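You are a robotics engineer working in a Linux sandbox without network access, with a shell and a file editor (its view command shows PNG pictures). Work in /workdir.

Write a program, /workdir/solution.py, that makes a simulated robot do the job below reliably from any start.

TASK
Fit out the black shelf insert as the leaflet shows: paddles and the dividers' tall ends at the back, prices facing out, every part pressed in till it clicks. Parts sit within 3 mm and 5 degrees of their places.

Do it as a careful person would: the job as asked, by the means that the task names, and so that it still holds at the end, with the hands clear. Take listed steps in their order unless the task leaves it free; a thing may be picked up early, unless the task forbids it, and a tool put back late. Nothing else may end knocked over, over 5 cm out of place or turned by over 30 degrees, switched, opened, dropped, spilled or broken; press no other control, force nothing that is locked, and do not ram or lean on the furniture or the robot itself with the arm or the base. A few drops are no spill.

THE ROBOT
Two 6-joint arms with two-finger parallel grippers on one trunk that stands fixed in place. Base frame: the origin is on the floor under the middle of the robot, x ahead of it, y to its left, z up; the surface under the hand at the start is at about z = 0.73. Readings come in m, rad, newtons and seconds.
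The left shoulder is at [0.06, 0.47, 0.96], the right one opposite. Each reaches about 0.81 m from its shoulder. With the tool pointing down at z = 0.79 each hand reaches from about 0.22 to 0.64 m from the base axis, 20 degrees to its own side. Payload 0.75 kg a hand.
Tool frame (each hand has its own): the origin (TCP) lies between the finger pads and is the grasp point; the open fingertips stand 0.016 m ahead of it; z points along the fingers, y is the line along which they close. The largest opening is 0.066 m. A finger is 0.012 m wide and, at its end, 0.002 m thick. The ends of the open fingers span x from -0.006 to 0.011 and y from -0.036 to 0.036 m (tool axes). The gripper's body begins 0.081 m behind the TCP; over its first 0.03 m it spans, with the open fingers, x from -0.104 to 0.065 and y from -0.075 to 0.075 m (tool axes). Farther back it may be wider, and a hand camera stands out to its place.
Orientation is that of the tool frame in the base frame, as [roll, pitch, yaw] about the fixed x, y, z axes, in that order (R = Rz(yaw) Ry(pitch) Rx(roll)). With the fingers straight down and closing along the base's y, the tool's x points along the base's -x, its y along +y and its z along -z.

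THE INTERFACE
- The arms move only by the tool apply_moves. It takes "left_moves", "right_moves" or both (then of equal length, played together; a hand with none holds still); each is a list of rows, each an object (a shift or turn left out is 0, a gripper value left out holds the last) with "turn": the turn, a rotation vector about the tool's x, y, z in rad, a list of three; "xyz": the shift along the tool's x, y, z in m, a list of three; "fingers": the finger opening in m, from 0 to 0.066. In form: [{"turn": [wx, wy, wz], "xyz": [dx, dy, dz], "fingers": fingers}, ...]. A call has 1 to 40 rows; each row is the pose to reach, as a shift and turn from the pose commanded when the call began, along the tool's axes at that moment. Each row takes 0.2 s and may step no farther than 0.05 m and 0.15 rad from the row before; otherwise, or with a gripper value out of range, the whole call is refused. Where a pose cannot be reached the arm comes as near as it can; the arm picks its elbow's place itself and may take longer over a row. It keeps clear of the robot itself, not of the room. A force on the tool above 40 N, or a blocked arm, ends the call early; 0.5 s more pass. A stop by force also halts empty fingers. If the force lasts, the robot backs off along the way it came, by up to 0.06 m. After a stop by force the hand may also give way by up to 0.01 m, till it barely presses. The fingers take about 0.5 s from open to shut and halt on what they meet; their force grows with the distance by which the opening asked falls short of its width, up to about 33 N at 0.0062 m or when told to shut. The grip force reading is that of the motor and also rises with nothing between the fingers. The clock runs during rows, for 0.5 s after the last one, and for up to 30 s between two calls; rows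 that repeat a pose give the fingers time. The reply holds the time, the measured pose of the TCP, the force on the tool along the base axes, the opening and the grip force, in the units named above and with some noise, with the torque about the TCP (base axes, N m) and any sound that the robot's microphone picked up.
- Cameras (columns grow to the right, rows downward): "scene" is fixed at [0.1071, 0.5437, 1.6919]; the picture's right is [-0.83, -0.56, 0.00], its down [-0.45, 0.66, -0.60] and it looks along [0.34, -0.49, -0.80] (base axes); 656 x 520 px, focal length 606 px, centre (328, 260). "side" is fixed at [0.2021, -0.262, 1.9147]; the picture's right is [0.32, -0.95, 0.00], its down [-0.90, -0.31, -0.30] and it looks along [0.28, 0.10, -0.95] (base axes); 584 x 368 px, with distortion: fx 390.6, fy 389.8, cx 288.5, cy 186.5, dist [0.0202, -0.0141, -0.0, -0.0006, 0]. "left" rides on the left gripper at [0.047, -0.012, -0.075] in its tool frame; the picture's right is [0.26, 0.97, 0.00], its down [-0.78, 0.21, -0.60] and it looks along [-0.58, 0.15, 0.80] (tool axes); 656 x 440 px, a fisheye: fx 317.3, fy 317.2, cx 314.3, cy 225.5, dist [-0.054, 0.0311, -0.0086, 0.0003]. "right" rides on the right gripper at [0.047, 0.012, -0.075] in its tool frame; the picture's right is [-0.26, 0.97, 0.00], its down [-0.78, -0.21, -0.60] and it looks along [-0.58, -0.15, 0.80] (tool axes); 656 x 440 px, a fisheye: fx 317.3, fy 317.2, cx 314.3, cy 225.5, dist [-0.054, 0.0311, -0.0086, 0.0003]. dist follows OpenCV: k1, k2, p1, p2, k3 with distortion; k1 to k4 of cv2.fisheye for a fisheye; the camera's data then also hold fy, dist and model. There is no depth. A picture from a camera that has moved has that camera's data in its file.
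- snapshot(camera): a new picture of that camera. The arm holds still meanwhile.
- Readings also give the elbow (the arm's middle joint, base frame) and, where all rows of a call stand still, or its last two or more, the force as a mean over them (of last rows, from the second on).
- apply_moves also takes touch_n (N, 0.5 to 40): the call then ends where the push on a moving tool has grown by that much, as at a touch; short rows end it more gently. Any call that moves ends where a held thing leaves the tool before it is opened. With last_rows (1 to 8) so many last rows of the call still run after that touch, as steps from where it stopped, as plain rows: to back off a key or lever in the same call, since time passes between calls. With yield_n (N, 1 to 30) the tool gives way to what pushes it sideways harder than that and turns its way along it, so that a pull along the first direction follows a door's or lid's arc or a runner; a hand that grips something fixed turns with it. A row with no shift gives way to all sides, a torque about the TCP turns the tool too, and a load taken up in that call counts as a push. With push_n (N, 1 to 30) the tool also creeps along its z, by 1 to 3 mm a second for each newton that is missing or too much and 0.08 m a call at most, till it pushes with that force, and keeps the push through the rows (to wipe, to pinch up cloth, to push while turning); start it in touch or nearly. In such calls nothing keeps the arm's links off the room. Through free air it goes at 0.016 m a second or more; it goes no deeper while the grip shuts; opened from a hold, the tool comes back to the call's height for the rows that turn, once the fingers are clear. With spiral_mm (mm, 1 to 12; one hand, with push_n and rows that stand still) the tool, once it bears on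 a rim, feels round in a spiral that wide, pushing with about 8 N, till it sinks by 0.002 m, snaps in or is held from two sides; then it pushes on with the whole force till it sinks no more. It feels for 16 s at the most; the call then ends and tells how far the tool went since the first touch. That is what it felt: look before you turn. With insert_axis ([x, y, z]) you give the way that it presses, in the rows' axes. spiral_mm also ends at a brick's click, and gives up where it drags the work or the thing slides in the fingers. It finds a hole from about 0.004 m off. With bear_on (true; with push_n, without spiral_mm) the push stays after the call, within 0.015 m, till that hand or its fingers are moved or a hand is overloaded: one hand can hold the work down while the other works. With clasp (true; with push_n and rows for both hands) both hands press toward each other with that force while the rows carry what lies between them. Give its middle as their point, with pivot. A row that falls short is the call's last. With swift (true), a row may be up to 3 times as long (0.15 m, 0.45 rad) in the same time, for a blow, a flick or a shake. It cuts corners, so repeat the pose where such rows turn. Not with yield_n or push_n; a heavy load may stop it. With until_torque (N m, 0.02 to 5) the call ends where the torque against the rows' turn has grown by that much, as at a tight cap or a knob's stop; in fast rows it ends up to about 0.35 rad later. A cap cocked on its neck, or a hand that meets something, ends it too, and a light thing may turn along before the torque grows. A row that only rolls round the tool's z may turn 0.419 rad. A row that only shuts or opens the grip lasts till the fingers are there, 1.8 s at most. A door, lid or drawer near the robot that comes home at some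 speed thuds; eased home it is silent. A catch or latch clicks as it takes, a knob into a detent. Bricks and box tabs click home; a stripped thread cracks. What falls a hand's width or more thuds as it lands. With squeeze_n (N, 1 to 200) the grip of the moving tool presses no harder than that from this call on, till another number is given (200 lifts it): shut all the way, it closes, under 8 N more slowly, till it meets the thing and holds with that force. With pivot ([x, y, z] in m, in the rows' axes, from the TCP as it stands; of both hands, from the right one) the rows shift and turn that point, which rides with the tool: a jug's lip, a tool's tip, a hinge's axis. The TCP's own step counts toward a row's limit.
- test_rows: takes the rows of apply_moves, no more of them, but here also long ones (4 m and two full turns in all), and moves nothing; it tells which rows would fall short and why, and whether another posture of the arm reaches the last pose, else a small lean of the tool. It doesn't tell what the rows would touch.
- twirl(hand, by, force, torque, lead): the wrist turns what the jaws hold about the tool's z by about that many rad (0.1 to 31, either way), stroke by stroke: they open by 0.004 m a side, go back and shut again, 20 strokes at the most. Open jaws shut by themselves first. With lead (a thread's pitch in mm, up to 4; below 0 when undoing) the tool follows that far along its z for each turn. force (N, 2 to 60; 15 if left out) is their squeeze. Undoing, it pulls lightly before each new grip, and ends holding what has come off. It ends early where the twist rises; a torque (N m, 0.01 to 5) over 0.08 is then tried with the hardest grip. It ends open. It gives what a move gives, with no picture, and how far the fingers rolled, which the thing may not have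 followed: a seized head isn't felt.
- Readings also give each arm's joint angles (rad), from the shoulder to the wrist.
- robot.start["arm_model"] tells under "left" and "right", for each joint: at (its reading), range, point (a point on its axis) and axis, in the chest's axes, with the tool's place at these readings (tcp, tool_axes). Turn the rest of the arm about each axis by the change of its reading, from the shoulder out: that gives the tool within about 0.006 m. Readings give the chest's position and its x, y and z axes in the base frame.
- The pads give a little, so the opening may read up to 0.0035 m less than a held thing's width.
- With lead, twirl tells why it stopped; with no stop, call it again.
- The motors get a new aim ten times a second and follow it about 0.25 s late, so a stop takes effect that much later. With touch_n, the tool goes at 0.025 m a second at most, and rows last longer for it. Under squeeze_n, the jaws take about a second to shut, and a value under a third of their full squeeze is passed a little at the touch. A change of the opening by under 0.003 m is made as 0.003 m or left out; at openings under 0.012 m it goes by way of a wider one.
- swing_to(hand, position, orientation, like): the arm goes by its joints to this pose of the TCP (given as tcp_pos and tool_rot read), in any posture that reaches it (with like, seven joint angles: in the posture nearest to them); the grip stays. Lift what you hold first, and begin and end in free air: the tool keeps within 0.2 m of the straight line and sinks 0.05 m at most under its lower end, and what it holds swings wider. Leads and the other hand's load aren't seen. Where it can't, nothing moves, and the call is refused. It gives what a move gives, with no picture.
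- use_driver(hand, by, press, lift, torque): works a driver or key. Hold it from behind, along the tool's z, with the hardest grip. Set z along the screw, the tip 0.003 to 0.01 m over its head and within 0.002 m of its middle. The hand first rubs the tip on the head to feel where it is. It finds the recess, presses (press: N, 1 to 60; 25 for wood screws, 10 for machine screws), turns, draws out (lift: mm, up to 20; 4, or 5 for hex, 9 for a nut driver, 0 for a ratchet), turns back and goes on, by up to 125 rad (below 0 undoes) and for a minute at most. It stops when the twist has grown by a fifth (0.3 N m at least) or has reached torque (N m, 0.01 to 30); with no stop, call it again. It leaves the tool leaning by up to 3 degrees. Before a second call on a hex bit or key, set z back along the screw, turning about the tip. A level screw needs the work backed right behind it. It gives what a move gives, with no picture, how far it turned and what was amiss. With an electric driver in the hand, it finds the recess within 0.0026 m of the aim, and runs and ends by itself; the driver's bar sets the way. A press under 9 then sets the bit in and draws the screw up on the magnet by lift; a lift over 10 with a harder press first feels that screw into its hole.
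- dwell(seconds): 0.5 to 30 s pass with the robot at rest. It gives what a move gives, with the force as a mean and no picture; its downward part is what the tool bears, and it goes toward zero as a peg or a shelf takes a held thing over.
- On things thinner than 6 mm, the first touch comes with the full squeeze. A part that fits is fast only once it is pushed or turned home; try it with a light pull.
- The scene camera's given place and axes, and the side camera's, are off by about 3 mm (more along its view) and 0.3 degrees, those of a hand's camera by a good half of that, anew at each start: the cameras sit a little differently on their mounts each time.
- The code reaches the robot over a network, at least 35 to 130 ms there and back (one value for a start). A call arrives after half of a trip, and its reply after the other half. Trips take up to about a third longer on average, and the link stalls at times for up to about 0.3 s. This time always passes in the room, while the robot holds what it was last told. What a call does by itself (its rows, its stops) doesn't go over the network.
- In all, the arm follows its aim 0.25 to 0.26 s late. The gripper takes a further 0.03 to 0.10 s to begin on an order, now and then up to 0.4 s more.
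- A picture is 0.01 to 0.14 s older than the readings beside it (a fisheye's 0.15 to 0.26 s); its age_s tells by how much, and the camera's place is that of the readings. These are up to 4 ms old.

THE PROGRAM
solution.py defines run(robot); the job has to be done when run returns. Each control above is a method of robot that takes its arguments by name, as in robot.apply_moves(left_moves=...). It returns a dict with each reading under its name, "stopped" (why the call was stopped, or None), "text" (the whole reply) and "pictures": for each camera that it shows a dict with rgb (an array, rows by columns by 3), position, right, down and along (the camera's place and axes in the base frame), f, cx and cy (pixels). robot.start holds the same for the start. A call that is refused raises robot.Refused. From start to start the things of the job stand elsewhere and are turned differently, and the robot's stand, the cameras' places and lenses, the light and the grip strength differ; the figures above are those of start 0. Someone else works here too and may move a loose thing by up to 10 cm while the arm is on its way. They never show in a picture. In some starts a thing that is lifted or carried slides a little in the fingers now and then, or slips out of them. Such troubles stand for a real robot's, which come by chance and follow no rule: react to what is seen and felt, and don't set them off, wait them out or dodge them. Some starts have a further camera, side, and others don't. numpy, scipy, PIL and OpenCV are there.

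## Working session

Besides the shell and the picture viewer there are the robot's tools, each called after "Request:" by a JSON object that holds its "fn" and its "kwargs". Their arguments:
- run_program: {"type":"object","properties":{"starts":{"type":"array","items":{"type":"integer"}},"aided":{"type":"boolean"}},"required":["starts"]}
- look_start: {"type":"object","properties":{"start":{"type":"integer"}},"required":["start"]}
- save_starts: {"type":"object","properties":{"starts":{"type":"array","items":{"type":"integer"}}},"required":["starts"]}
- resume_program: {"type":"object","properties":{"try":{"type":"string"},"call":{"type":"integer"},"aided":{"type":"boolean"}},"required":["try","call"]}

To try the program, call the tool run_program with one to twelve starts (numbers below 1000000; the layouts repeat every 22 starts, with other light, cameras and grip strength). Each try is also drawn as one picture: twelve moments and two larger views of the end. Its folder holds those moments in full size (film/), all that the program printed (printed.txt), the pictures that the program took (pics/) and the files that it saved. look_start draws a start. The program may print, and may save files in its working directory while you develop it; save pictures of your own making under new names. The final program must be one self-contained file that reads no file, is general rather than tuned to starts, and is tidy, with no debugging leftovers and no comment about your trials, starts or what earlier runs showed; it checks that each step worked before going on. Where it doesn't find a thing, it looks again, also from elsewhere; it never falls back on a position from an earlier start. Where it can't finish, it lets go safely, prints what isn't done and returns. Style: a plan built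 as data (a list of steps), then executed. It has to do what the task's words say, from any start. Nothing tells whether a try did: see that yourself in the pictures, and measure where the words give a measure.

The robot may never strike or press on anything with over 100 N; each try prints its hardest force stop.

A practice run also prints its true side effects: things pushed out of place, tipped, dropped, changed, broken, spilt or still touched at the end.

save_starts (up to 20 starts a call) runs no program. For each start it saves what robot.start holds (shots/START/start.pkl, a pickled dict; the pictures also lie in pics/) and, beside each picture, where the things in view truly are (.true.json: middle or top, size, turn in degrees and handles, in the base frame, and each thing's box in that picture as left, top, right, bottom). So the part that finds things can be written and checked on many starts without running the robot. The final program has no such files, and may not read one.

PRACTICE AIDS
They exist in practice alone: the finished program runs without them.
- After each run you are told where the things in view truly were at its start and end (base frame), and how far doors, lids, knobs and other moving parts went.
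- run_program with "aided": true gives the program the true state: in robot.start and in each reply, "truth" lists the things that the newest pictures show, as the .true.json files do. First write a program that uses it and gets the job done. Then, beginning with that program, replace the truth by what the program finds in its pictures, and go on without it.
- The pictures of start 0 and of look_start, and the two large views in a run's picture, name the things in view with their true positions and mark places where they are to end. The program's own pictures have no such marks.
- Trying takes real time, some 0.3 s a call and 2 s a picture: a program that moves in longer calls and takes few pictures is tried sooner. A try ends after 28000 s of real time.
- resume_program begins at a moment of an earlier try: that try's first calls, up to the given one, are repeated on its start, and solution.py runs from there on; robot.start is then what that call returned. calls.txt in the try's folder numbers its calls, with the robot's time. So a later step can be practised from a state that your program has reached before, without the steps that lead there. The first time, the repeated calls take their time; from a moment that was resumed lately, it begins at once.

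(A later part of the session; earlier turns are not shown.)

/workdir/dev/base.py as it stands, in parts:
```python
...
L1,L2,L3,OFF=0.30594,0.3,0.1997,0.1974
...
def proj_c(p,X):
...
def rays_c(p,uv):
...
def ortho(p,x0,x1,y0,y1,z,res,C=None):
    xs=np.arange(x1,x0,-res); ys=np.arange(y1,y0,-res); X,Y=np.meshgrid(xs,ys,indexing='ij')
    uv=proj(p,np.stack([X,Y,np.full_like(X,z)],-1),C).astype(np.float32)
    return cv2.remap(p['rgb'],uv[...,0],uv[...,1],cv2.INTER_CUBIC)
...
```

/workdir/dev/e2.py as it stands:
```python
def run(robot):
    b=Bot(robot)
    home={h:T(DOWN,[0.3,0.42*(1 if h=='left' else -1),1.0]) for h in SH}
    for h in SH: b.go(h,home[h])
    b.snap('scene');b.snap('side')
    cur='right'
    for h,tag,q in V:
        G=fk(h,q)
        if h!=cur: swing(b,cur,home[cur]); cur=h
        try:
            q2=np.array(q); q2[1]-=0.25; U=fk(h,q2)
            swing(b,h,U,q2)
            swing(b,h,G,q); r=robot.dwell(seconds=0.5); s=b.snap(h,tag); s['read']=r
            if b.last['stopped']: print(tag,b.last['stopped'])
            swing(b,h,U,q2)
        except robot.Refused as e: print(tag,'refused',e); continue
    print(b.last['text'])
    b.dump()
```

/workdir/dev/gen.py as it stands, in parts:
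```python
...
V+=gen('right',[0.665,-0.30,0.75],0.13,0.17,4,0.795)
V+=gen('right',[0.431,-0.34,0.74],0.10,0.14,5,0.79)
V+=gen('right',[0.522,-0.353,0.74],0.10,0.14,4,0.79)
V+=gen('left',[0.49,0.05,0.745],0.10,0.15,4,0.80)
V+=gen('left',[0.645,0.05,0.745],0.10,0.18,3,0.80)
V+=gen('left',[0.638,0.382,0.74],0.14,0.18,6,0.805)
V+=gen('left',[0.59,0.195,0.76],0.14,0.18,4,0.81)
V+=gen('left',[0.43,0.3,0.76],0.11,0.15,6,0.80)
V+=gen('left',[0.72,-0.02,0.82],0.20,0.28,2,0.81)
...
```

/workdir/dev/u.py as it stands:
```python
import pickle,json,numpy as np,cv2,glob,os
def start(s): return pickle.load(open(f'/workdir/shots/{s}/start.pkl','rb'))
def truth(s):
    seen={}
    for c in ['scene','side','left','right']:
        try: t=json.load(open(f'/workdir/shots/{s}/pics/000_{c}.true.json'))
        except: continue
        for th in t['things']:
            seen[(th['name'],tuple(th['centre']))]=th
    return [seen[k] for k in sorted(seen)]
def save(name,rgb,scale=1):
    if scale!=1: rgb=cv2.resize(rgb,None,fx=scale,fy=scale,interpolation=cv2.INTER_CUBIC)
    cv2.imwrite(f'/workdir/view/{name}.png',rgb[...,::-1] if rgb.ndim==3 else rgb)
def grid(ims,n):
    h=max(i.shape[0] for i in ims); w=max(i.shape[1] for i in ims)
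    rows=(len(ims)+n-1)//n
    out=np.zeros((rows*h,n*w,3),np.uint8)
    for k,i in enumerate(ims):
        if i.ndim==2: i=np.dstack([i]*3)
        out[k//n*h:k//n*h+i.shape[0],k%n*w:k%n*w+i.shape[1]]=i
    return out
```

Request:
{"fn": "run_program", "kwargs": {"starts": [0], "aided": true}}

```text
start 0: the program crashed; ended at 4 s after 4 calls; force stops 0; side effects: none; picture: runs/005_start0/film.png
truly, at the start (base frame, m): pusher track middle [0.441, -0.196, 0.75], turned -155.0 degrees; pusher track middle [0.665, -0.298, 0.75], turned -83.0 degrees; pusher track middle [0.77, -0.495, 0.75], turned -61.0 degrees; shelf divider middle [0.59, 0.195, 0.76], turned -90.0 degrees; shelf divider middle [0.587, 0.255, 0.76], turned -92.0 degrees; shelf divider middle [0.598, 0.298, 0.76], turned -89.0 degrees; shelf divider middle [0.638, 0.382, 0.736], turned 74.0 degrees; front stop middle [0.522, -0.353, 0.736], turned -83.0 degrees; front stop middle [0.468, -0.514, 0.736], turned -18.0 degrees; front stop middle [0.431, -0.34, 0.736], turned 42.0 degrees; red lane tag middle [0.404, 0.216, 0.757], turned -107.0 degrees; yellow lane tag middle [0.457, 0.384, 0.757], turned -107.0 degrees; green lane tag middle [0.43, 0.3, 0.757], turned -107.0 degrees; tag rack middle [0.43, 0.3, 0.739], turned -107.0 degrees
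truly, at the end (base frame, m): pusher track middle [0.441, -0.196, 0.75], turned -155.0 degrees; pusher track middle [0.665, -0.298, 0.75], turned -83.0 degrees; pusher track middle [0.77, -0.495, 0.75], turned -61.0 degrees; shelf divider middle [0.59, 0.195, 0.76], turned -90.0 degrees; shelf divider middle [0.587, 0.255, 0.76], turned -92.0 degrees; shelf divider middle [0.598, 0.298, 0.76], turned -89.0 degrees; shelf divider middle [0.638, 0.382, 0.736], turned 74.0 degrees; front stop middle [0.522, -0.353, 0.736], turned -83.0 degrees; front stop middle [0.468, -0.514, 0.736], turned -18.0 degrees; front stop middle [0.431, -0.34, 0.736], turned 42.0 degrees; red lane tag middle [0.404, 0.216, 0.757], turned -107.0 degrees; yellow lane tag middle [0.457, 0.384, 0.757], turned -107.0 degrees; green lane tag middle [0.43, 0.3, 0.757], turned -107.0 degrees; tag rack middle [0.43, 0.3, 0.739], turned -107.0 degrees; gold bottle cap middle [0.485, 0.77, 0.872], turned -102.0 degrees; gold-capped tea bottle middle [0.485, 0.77, 0.803], turned -102.0 degrees
Traceback (most recent call last):
  File "solution.py", line 127, in run
    for h,tag,q in V:
                   ^
NameError: name 'V' is not defined
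```

```bash
cd /workdir/dev; sed -i 's/0.10,0.14,5,0.79/0.11,0.155,5,0.775/; s/0.10,0.14,4,0.79/0.11,0.155,4,0.775/; s/0.10,0.15,4,0.80/0.11,0.17,4,0.79/; s/0.10,0.18,3,0.80/0.11,0.2,3,0.80/; s/0.14,0.18,6,0.805/0.14,0.2,6,0.805/; s/0.14,0.18,4,0.81/0.14,0.19,4,0.81/; s/0.11,0.15,6,0.80/0.11,0.16,6,0.80/' gen.py; python3 gen.py | cut -c1-50 && cat base.py views.py e2.py > ../solution.py
```

```text
right [ 0.49  -0.09   0.745] 120 [[-0.03, 0.04, -1
right [ 0.645 -0.09   0.745] 29 [[0.11, -0.01, -0.
right [ 0.56  -0.02   0.745] 3960 [[-0.02, -0.0, -
right [ 0.42 -0.21  0.75] 1737 [[0.01, -0.01, -1.0
right [ 0.665 -0.3    0.75 ] 506 [[0.01, 0.01, -1.
right [ 0.431 -0.34   0.74 ] 1033 [[0.0, -0.0, -1.
right [ 0.522 -0.353  0.74 ] 1021 [[0.02, -0.0, -1
left [0.49  0.05  0.745] 459 [[-0.01, -0.0, -1.0],
left [0.645 0.05  0.745] 161 [[0.14, -0.06, -0.99]
left [0.638 0.382 0.74 ] 1069 [[0.0, 0.0, -1.0], [
left [0.59  0.195 0.76 ] 1696 [[-0.0, 0.0, -1.0], 
left [0.43 0.3  0.76] 862 [[-0.01, 0.01, -1.0], [0
left [ 0.72 -0.02  0.82] 1333 [[0.35, -0.3, -0.89]
```

Request:
{"fn": "run_program", "kwargs": {"starts": [0], "aided": true}}

```text
start 0: the program ran to its end; ended at 392 s after 290 calls; force stops 2, the hardest at 45 N; side effects: none; picture: runs/006_start0/film.png
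truly, at the start (base frame, m): pusher track middle [0.441, -0.196, 0.75], turned -155.0 degrees; pusher track middle [0.665, -0.298, 0.75], turned -83.0 degrees; pusher track middle [0.77, -0.495, 0.75], turned -61.0 degrees; shelf divider middle [0.59, 0.195, 0.76], turned -90.0 degrees; shelf divider middle [0.587, 0.255, 0.76], turned -92.0 degrees; shelf divider middle [0.598, 0.298, 0.76], turned -89.0 degrees; shelf divider middle [0.638, 0.382, 0.736], turned 74.0 degrees; front stop middle [0.522, -0.353, 0.736], turned -83.0 degrees; front stop middle [0.468, -0.514, 0.736], turned -18.0 degrees; front stop middle [0.431, -0.34, 0.736], turned 42.0 degrees; red lane tag middle [0.404, 0.216, 0.757], turned -107.0 degrees; yellow lane tag middle [0.457, 0.384, 0.757], turned -107.0 degrees; green lane tag middle [0.43, 0.3, 0.757], turned -107.0 degrees; tag rack middle [0.43, 0.3, 0.739], turned -107.0 degrees
truly, at the end (base frame, m): pusher track middle [0.441, -0.196, 0.75], turned -155.0 degrees; pusher track middle [0.665, -0.298, 0.75], turned -83.0 degrees; pusher track middle [0.77, -0.495, 0.75], turned -61.0 degrees; shelf divider middle [0.59, 0.195, 0.76], turned -90.0 degrees; shelf divider middle [0.587, 0.255, 0.76], turned -92.0 degrees; shelf divider middle [0.598, 0.298, 0.76], turned -89.0 degrees; shelf divider middle [0.638, 0.382, 0.736], turned 74.0 degrees; front stop middle [0.522, -0.353, 0.736], turned -83.0 degrees; front stop middle [0.468, -0.514, 0.736], turned -18.0 degrees; front stop middle [0.431, -0.34, 0.736], turned 42.0 degrees; red lane tag middle [0.404, 0.216, 0.757], turned -107.0 degrees; yellow lane tag middle [0.457, 0.384, 0.757], turned -107.0 degrees; green lane tag middle [0.43, 0.3, 0.757], turned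 -107.0 degrees; pusher shelf leaflet middle [0.787, 0.044, 0.863], turned -89.0 degrees
clock: 391.6
left_tcp_pos: [0.5415, -0.0524, 1.0076]
left_tool_rot: [-2.359, 0.948, -2.702]
left_ft_force: [7.4, -11.5, -3.2]
left_torque: [0.17, 0.06, 0.28]
left_finger_gap: 0.066
left_grasp_force: 0.0
left_joint angles: [0.949, 0.757, 0.0, 0.967, -0.993, 0.553, 1.611]
left_elbow: [0.205, 0.2672, 1.137]
right_tcp_pos: [0.2989, -0.4202, 0.9964]
right_tool_rot: [-3.138, -0.012, 3.14]
right_ft_force: [-0.2, 0.5, -0.4]
right_torque: [-0.01, 0.01, -0.01]
right_finger_gap: 0.066
right_grasp_force: 0.1
right_joint angles: [0.206, -0.346, 0.0, 2.14, -0.002, 1.363, 0.208]
right_elbow: [0.015, -0.4789, 1.2622]
chest position: [0.0001, -0.0001, 0.9598]
chest axes: [[1.0, 0.0, 0.0], [0.0, 1.0, 0.0], [0.0, 0.0, 1.0]]
stops so far: 2, the hardest at 45 N
```

```bash
cd /workdir/dev; cat ../runs/006_start0/printed.txt | head -5; cp ../runs/006_start0/log.pkl geo0.pkl; python3 -c "
from u import *
L=pickle.load(open('geo0.pkl','rb'))
for i,(t,c,r) in enumerate(L):
    if 'read' in r: print(i,t,c,r['read'][c+'_ft_force'],r['read']['stopped'],end=' | ')
def ims(idx):
    o=[]
    for i in idx:
        t,c,r=L[i]; im=np.ascontiguousarray(r['pictures'][c]['rgb']); im=(255*(im/255.)**0.7).astype(np.uint8); cv2.putText(im,str(i),(5,25),0,0.8,(255,255,0),2); o.append(im)
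    return o
save('a',grid(ims([2,3,4,5,7,8]),2))
"
```

```text
clock: 391.6
left_tcp_pos: [0.5415, -0.0524, 1.0076]
left_tool_rot: [-2.359, 0.948, -2.702]
left_ft_force: [7.4, -11.5, -3.2]
left_torque: [0.17, 0.06, 0.28]
2 [ 0.49  -0.09   0.745] right [-3.8, -4.4, 4.4] None | 3 [ 0.49  -0.09   0.745] right [-5.5, -6.2, 3.4] None | 4 [ 0.49  -0.09   0.745] right [-7.5, -4.5, 3.9] None | 5 [ 0.49  -0.09   0.745] right [-3.7, -3.7, 3.6] None | 6 [ 0.49  -0.09   0.745] right [-9.0, -8.1, 3.0] None | 7 [ 0.645 -0.09   0.745] right [-20.5, -12.6, 1.9] None | 8 [ 0.645 -0.09   0.745] right [-1.5, -1.5, 3.1] None | 9 [ 0.645 -0.09   0.745] right [-6.6, -4.1, 3.9] None | 10 [ 0.645 -0.09   0.745] right [-7.9, -4.1, 3.5] None | 11 [ 0.56  -0.02   0.745] right [3.2, 1.8, 5.9] None | 12 [ 0.56  -0.02   0.745] right [-3.5, -12.7, 4.7] None | 13 [ 0.56  -0.02   0.745] right [-7.1, -2.0, 5.1] None | 14 [ 0.56  -0.02   0.745] right [-2.4, -3.9, 3.8] None | 15 [ 0.42 -0.21  0.75] right [-4.2, -2.7, 2.7] None | 16 [ 0.42 -0.21  0.75] right [-16.9, -3.4, 3.7] None | 17 [ 0.42 -0.21  0.75] right [-8.1, -9.7, 3.9] None | 18 [ 0.42 -0.21  0.75] right [-1.9, -0.5, 4.3] None | 19 [ 0.42 -0.21  0.75] right [-3.9, -5.7, 3.9] None | 20 [ 0.42 -0.21  0.75] right [-7.3, -4.9, 2.6] None | 21 [ 0.665 -0.3    0.75 ] right [-15.4, -2.5, 1.7] None | 22 [ 0.665 -0.3    0.75 ] right [-2.8, -1.9, 4.9] None | 23 [ 0.665 -0.3    0.75 ] right [3.4, -0.9, 5.6] None | 24 [ 0.665 -0.3    0.75 ] right [-14.6, -1.2, 2.7] None | 25 [ 0.431 -0.34   0.74 ] right [-0.2, -0.2, 5.2] None | 26 [ 0.431 -0.34   0.74 ] right [-13.6, 0.5, 5.4] None | 27 [ 0.431 -0.34   0.74 ] right [2.2, 1.5, 4.6] None | 28 [ 0.431 -0.34   0.74 ] right [-1.3, 1.5, 2.8] None | 29 [ 0.431 -0.34   0.74 ] right [-6.4, -2.9, 3.8] None | 30 [ 0.522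 -0.353  0.74 ] right [2.0, 0.0, 4.0] None | 31 [ 0.522 -0.353  0.74 ] right [1.5, 1.7, 3.7] None | 32 [ 0.522 -0.353  0.74 ] right [-12.1, 0.6, 3.9] None | 33 [ 0.522 -0.353  0.74 ] right [5.4, 1.0, 3.8] None | 34 [0.49  0.05  0.745] left [-8.9, 9.8, 4.0] None | 35 [0.49  0.05  0.745] left [-1.6, 1.4, 2.9] None | 36 [0.49  0.05  0.745] left [-0.1, 0.1, 2.9] None | 37 [0.49  0.05  0.745] left [-13.6, 20.4, 2.3] None | 38 [0.645 0.05  0.745] left [-13.6, 8.5, 2.7] None | 39 [0.645 0.05  0.745] left [1.1, -1.7, 2.7] None | 40 [0.645 0.05  0.745] left [-8.0, 9.4, 2.6] None | 41 [0.638 0.382 0.74 ] left [0.8, -0.8, 4.5] None | 42 [0.638 0.382 0.74 ] left [-4.7, 2.8, 2.9] None | 43 [0.638 0.382 0.74 ] left [4.2, 0.2, 3.2] None | 44 [0.638 0.382 0.74 ] left [-26.2, -3.3, 2.0] None | 45 [0.638 0.382 0.74 ] left [-13.2, 5.2, 1.5] None | 46 [0.638 0.382 0.74 ] left [1.5, -1.5, 4.2] None | 47 [0.59  0.195 0.76 ] left [-13.5, 10.2, 1.1] None | 48 [0.59  0.195 0.76 ] left [0.2, 1.1, 2.9] None | 49 [0.59  0.195 0.76 ] left [-15.2, 1.7, 3.1] None | 50 [0.59  0.195 0.76 ] left [1.9, -0.5, 4.7] None | 51 [0.43 0.3  0.76] left [-1.6, -1.5, 3.7] None | 52 [0.43 0.3  0.76] left [-2.6, 4.5, 4.5] None | 53 [0.43 0.3  0.76] left [-1.7, -1.3, 3.6] None | 54 [0.43 0.3  0.76] left [-13.9, 11.3, 2.7] None | 55 [0.43 0.3  0.76] left [-13.0, 3.4, 2.1] None | 56 [0.43 0.3  0.76] left [2.5, -1.7, 3.9] None | 57 [ 0.72 -0.02  0.82] left [6.3, -3.6, 6.1] None | 58 [ 0.72 -0.02  0.82] left [1.6, -2.0, 2.7] None | 
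```

View /workdir/view/a.png

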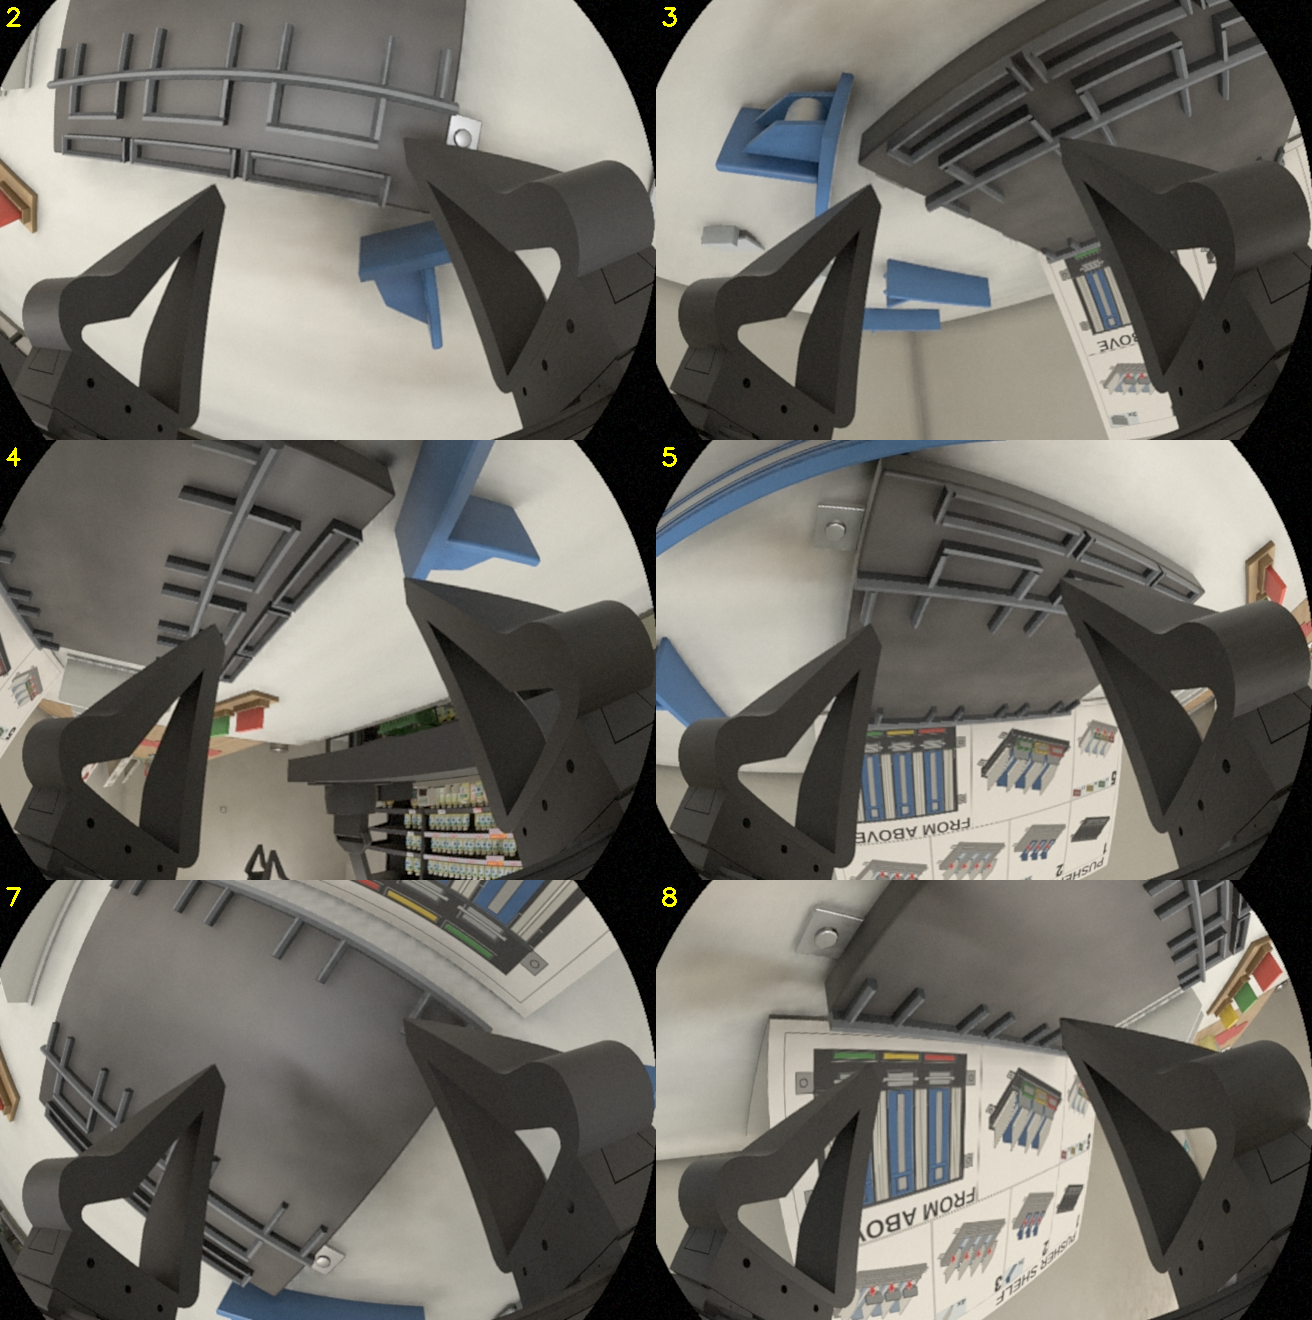

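```bash
cd /workdir/dev; cat >> u.py <<'E'
def gam(im,g=0.7): return (255*(im/255.)**g).astype(np.uint8)
def stretch(im,lo,hi): return np.clip((im.astype(float)-lo)*255/(hi-lo),0,255).astype(np.uint8)
def label(im,t):
    im=np.ascontiguousarray(im); cv2.putText(im,str(t),(5,22),0,0.7,(255,255,0),2); return im
E
python3 -c "
from u import *
from base import *
L=pickle.load(open('geo0.pkl','rb'))
def P(i): return L[i][2]['pictures'][L[i][1]]
a=stretch(P(3)['rgb'][10:230,190:520],10,120); b=stretch(P(4)['rgb'][0:220,100:430],10,130)
c=stretch(P(5)['rgb'][0:220,150:480],10,130); d=stretch(P(8)['rgb'][20:240,100:430],10,130)
save('a',grid([a,b,c,d],2),2.2)
"
```

```text
(no output)
```

View /workdir/view/a.png

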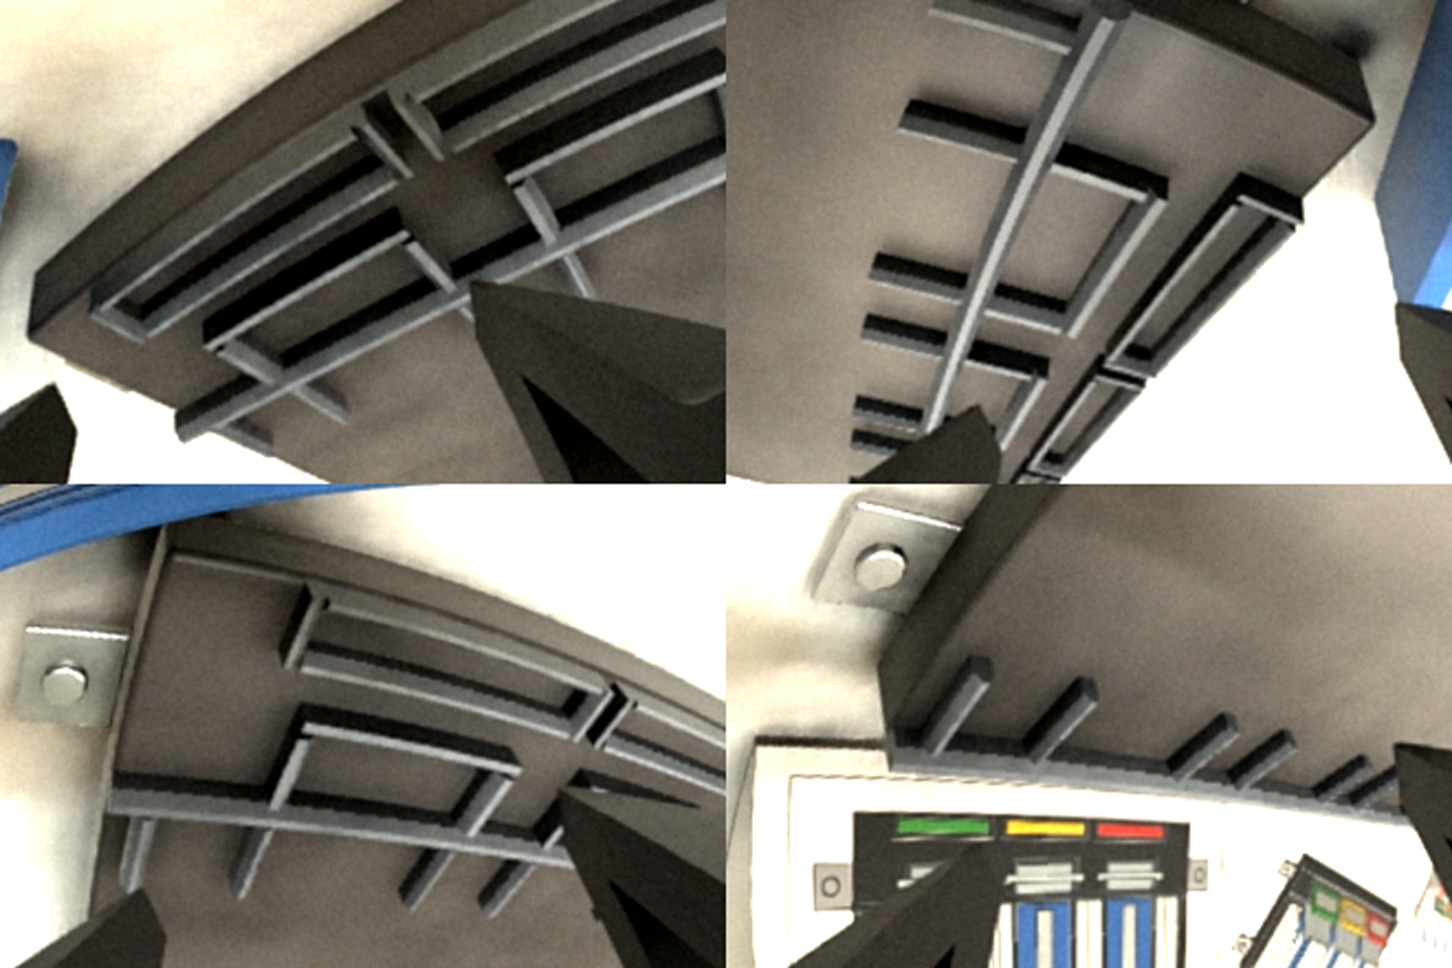

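```bash
cd /workdir/dev; python3 -c "
from u import *
from base import *
L=pickle.load(open('geo0.pkl','rb'))
def P(i): return L[i][2]['pictures'][L[i][1]]
save('a',grid([label(gam(P(i)['rgb'][0:290,130:500]),i) for i in (15,16,17,18,19,20,21,22,23,25,26,27,28,29,30,31)],4),1.0)
save('b',grid([label(P(i)['rgb'][0:290,130:500],i) for i in (41,42,43,44,45,46,47,48,49,50,51,52,53,54,55,56)],4),1.0)
"
```

```text
(no output)
```

View /workdir/view/a.png

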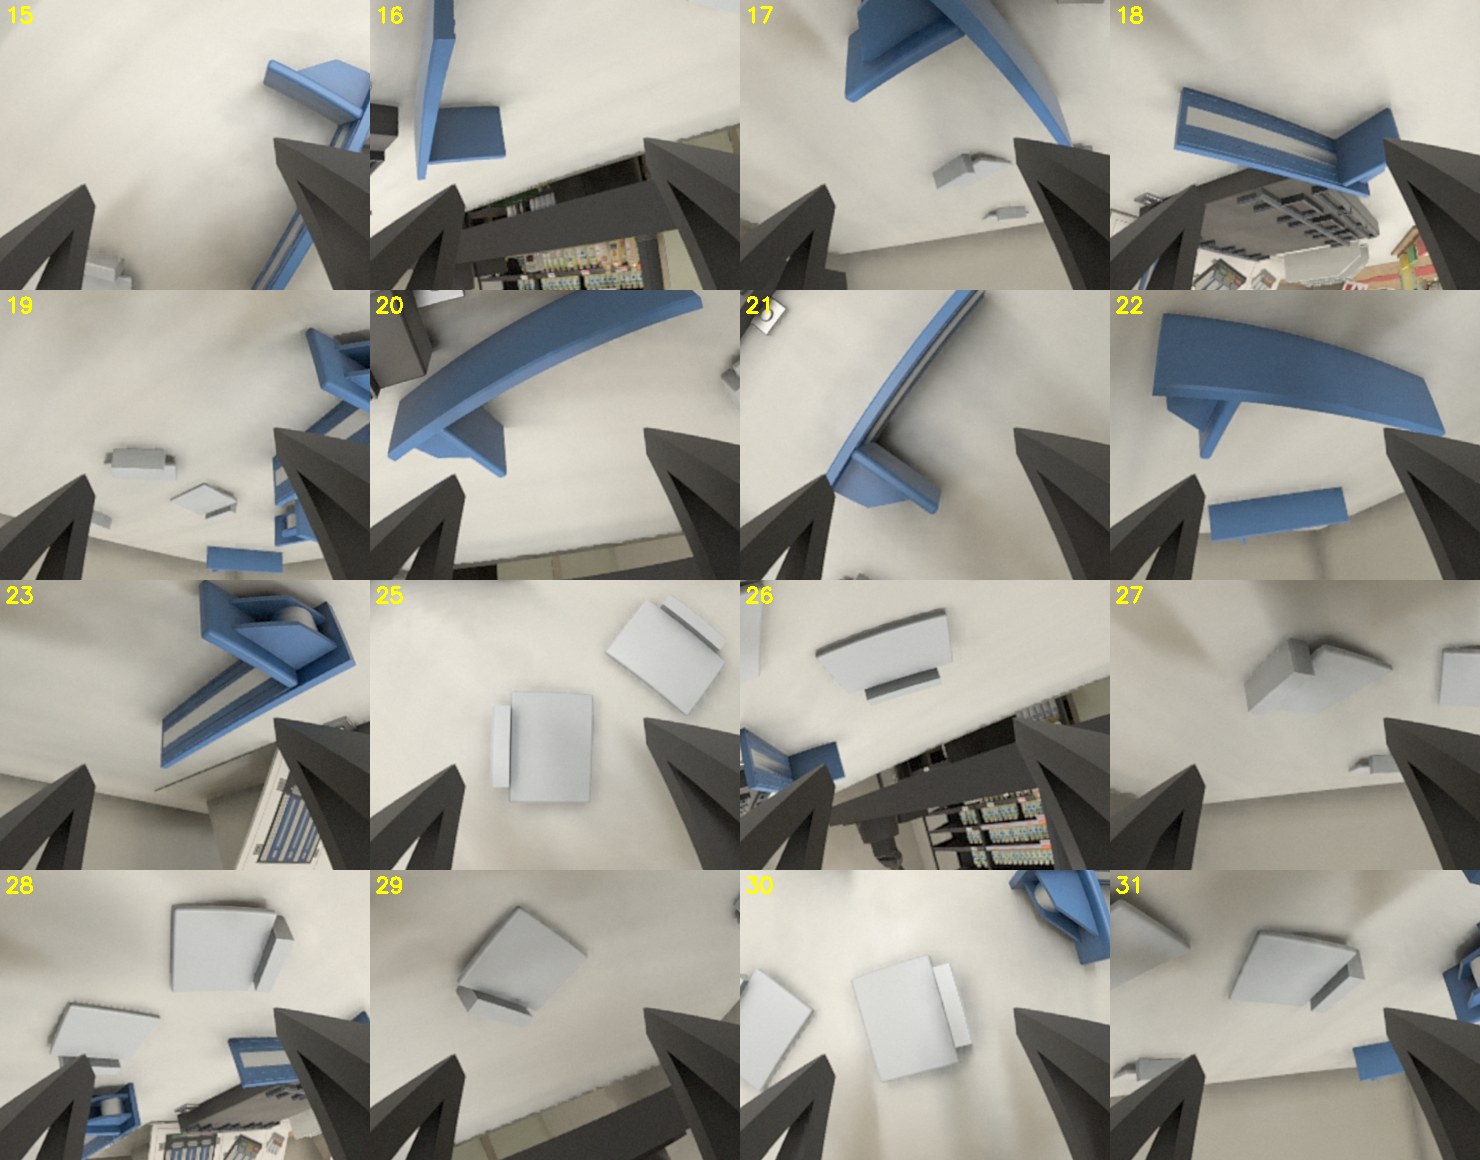

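View /workdir/view/b.png

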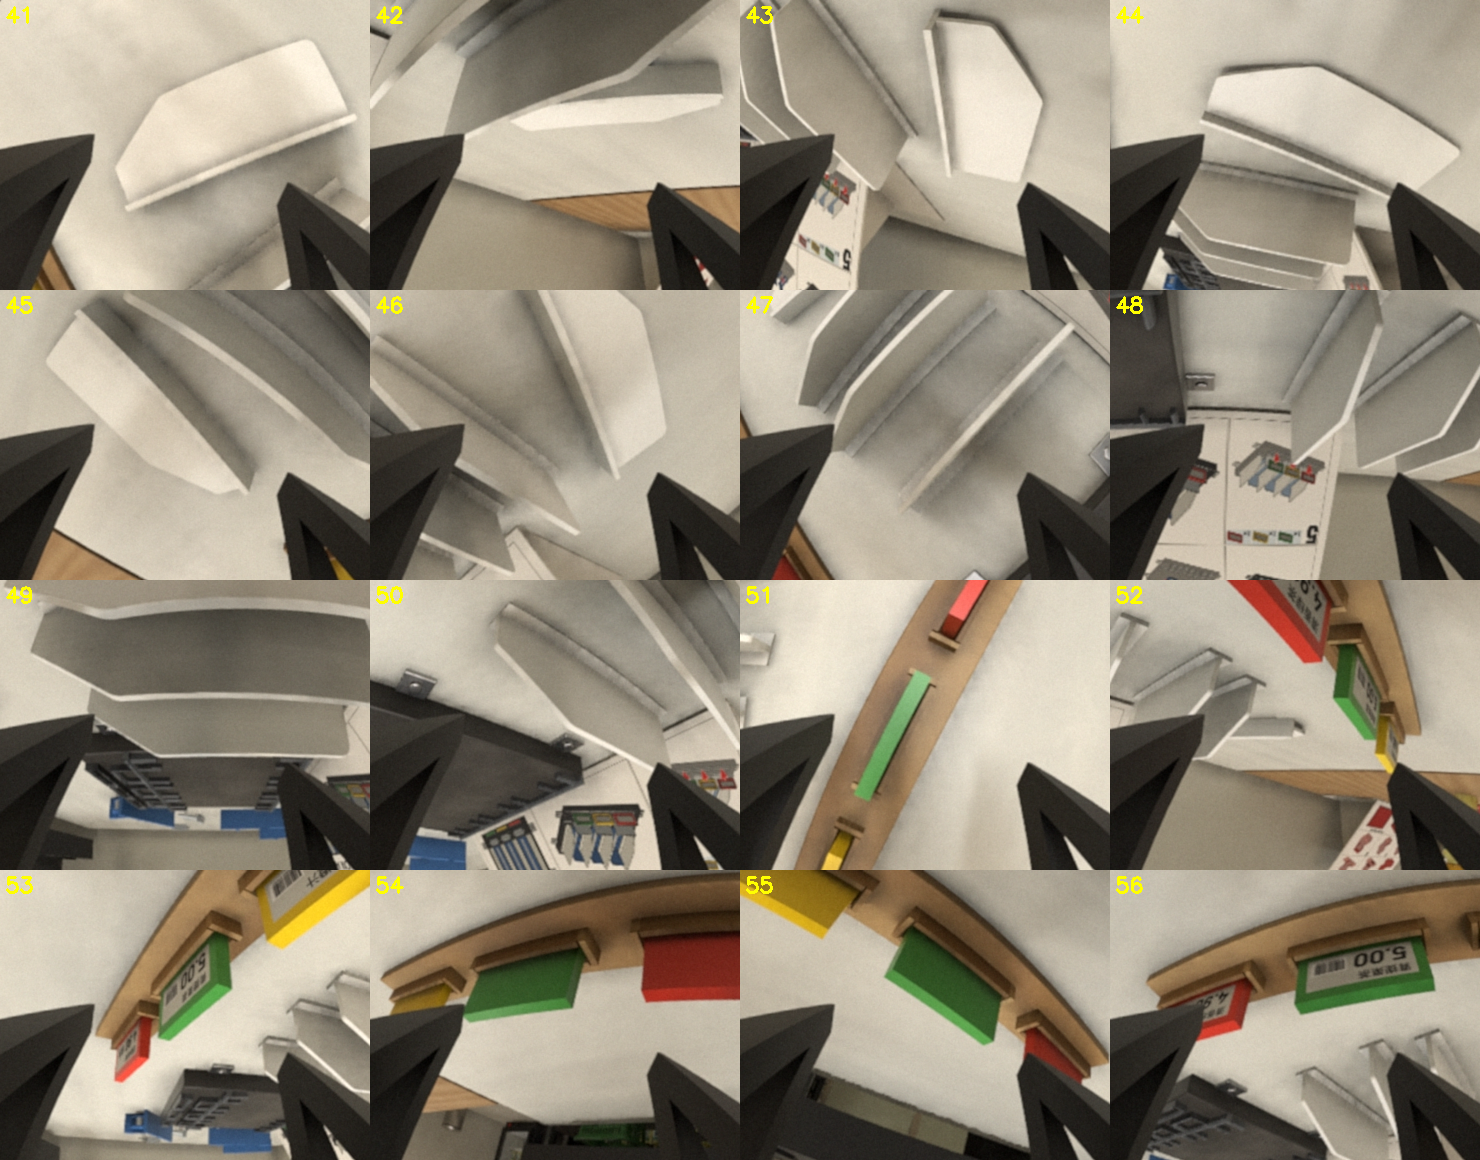

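```bash
cd /workdir
cd dev; cat > geom.py <<'E'
from base import *
from scipy.spatial import ConvexHull
class Solid:
    def __init__(s,V,mat=0):
        s.V=V=np.asarray(V,float); s.mat=mat
        eq=ConvexHull(V).equations; keep=[]
        for e in eq:
            if not any(e[:3]@k[:3]>1-1e-6 for k in keep): keep.append(e)
        s.planes=np.array(keep); on=np.abs(V@s.planes[:,:3].T+s.planes[:,3])<1e-6
        s.edges=[(i,j) for i in range(len(V)) for j in range(i) if (on[i]&on[j]).sum()>=2]
def box(x0,x1,y0,y1,z0,z1): return np.array([[x,y,z] for x in(x0,x1) for y in(y0,y1) for z in(z0,z1)])/1000
def prism(axis,a0,a1,prof): return np.array([np.insert(np.array(p,float),axis,a) for a in(a0,a1) for p in prof])/1000
class Shape:
    def __init__(s,solids,step=0.003):
        s.solids=[Solid(*v) if isinstance(v,tuple) else Solid(v) for v in solids]
        m=max(len(o.planes) for o in s.solids)
        s.planes=np.array([np.vstack([o.planes]+[o.planes[:1]]*(m-len(o.planes))) for o in s.solids])
        s.mat=np.array([o.mat for o in s.solids]); s.V=np.vstack([o.V for o in s.solids])
        A=[];B=[];F=[];off=0
        for o in s.solids:
            for i,j in o.edges:
                n=max(1,int(round(np.linalg.norm(o.V[i]-o.V[j])/step)))
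                for k in range(n): A.append(off+i);B.append(off+j);F.append((k+.5)/n)
            off+=len(o.V)
        A,B,F=np.array(A),np.array(B),np.array(F)
        P=s.V[A]*(1-F[:,None])+s.V[B]*F[:,None]; ok=s.dist(P)>-1e-5
        s.A,s.B,s.F,s.P=A[ok],B[ok],F[ok],P[ok]; t=s.V[s.B]-s.V[s.A]; s.Tn=t/np.linalg.norm(t,axis=1,keepdims=True)
    def dist(s,P): return (np.einsum('kc,smc->ksm',P,s.planes[...,:3],optimize=True)+s.planes[...,3]).max(2).min(1)
    def cast(s,o,d):
        num=-(s.planes[...,:3]@o+s.planes[...,3]); den=(d@s.planes[...,:3].reshape(-1,3).T).reshape(len(d),*num.shape)
        with np.errstate(divide='ignore',invalid='ignore'): t=num/den
        tin=np.where(den<0,t,-np.inf); f=tin.argmax(2); t0=tin.max(2); t1=np.where(den>0,t,np.inf).min(2)
        t0=np.where((t0<t1)&(t0>0),t0,np.inf); k=t0.argmin(1); r=np.arange(len(d))
        return t0[r,k],s.planes[k,f[r,k],:3],s.mat[k]
def xf(M,P): return np.asarray(P)@M[:3,:3].T+M[:3,3]
inv=np.linalg.inv
def vis_edges(p,shape,M,others=()):
    """M: shape in camera frame. returns idx, uv, normal"""
    X=xf(M,shape.P); uv=proj_c(p,X); h,w=p['rgb'].shape[:2]
    ok=(uv[:,0]>6)&(uv[:,0]<w-7)&(uv[:,1]>6)&(uv[:,1]<h-7)&(X[:,2]>0.01)
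    idx=np.nonzero(ok)[0]; X=X[idx]; uv=uv[idx]
    t=proj_c(p,X+1e-4*shape.Tn[idx]@M[:3,:3].T)-uv; t/=np.linalg.norm(t,axis=1,keepdims=True)+1e-12
    n=np.stack([-t[:,1],t[:,0]],1); Mi=inv(M); dist=np.linalg.norm(X,axis=1); hit=[]
    for sg in(-1,1): hit.append(shape.cast(Mi[:3,3],rays_c(p,uv+sg*0.05*n)@M[:3,:3]))
    near=np.minimum(hit[0][0],hit[1][0]); ok=np.abs(near-dist)<0.0012
    with np.errstate(invalid='ignore'): same=(np.abs(hit[0][0]-hit[1][0])<0.002)&((hit[0][1]*hit[1][1]).sum(1)>0.99)&(hit[0][2]==hit[1][2])
    ok&=~same
    for sh,Mo in others: ok&=sh.cast(inv(Mo)[:3,3],X/dist[:,None]@Mo[:3,:3])[0]>dist-0.001
    return idx[ok],uv[ok],n[ok],[[a[ok] for a in h] for h in hit]
def overlay(p,items,scale=2,g=0.7,img=None):
    im=cv2.resize((255*(p['rgb']/255.)**g).astype(np.uint8) if img is None else img,None,fx=scale,fy=scale,interpolation=cv2.INTER_CUBIC)
    for sh,M in items:
        for u in vis_edges(p,sh,M)[1]:
            x,y=np.round((u+0.5)*scale-0.5).astype(int); im[y,x]=(255,0,0); im[y+1,x]=(255,0,0);im[y,x+1]=(255,0,0)
    return im
E
python3 -c "
from u import *
from geom import *
L=pickle.load(open('geo0.pkl','rb'))
def P(i): return L[i][2]['pictures'][L[i][1]]
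ims=[]
for i in (11,2):
    p=P(i); print(p['position'],p['along'])
    im=stretch(ortho(p,0.44,0.70,-0.18,0.14,0.748,0.0004),10,150)
    im[::50,::5]=(255,0,0); im[::5,::50]=(255,0,0); ims.append(im)
save('a',grid(ims,2))
"
```

```text
[ 0.5654 -0.0199  0.9752] [-0.1864 -0.0387 -0.9817]
[ 0.4929 -0.0987  0.8863] [-0.3245  0.051  -0.9445]
```

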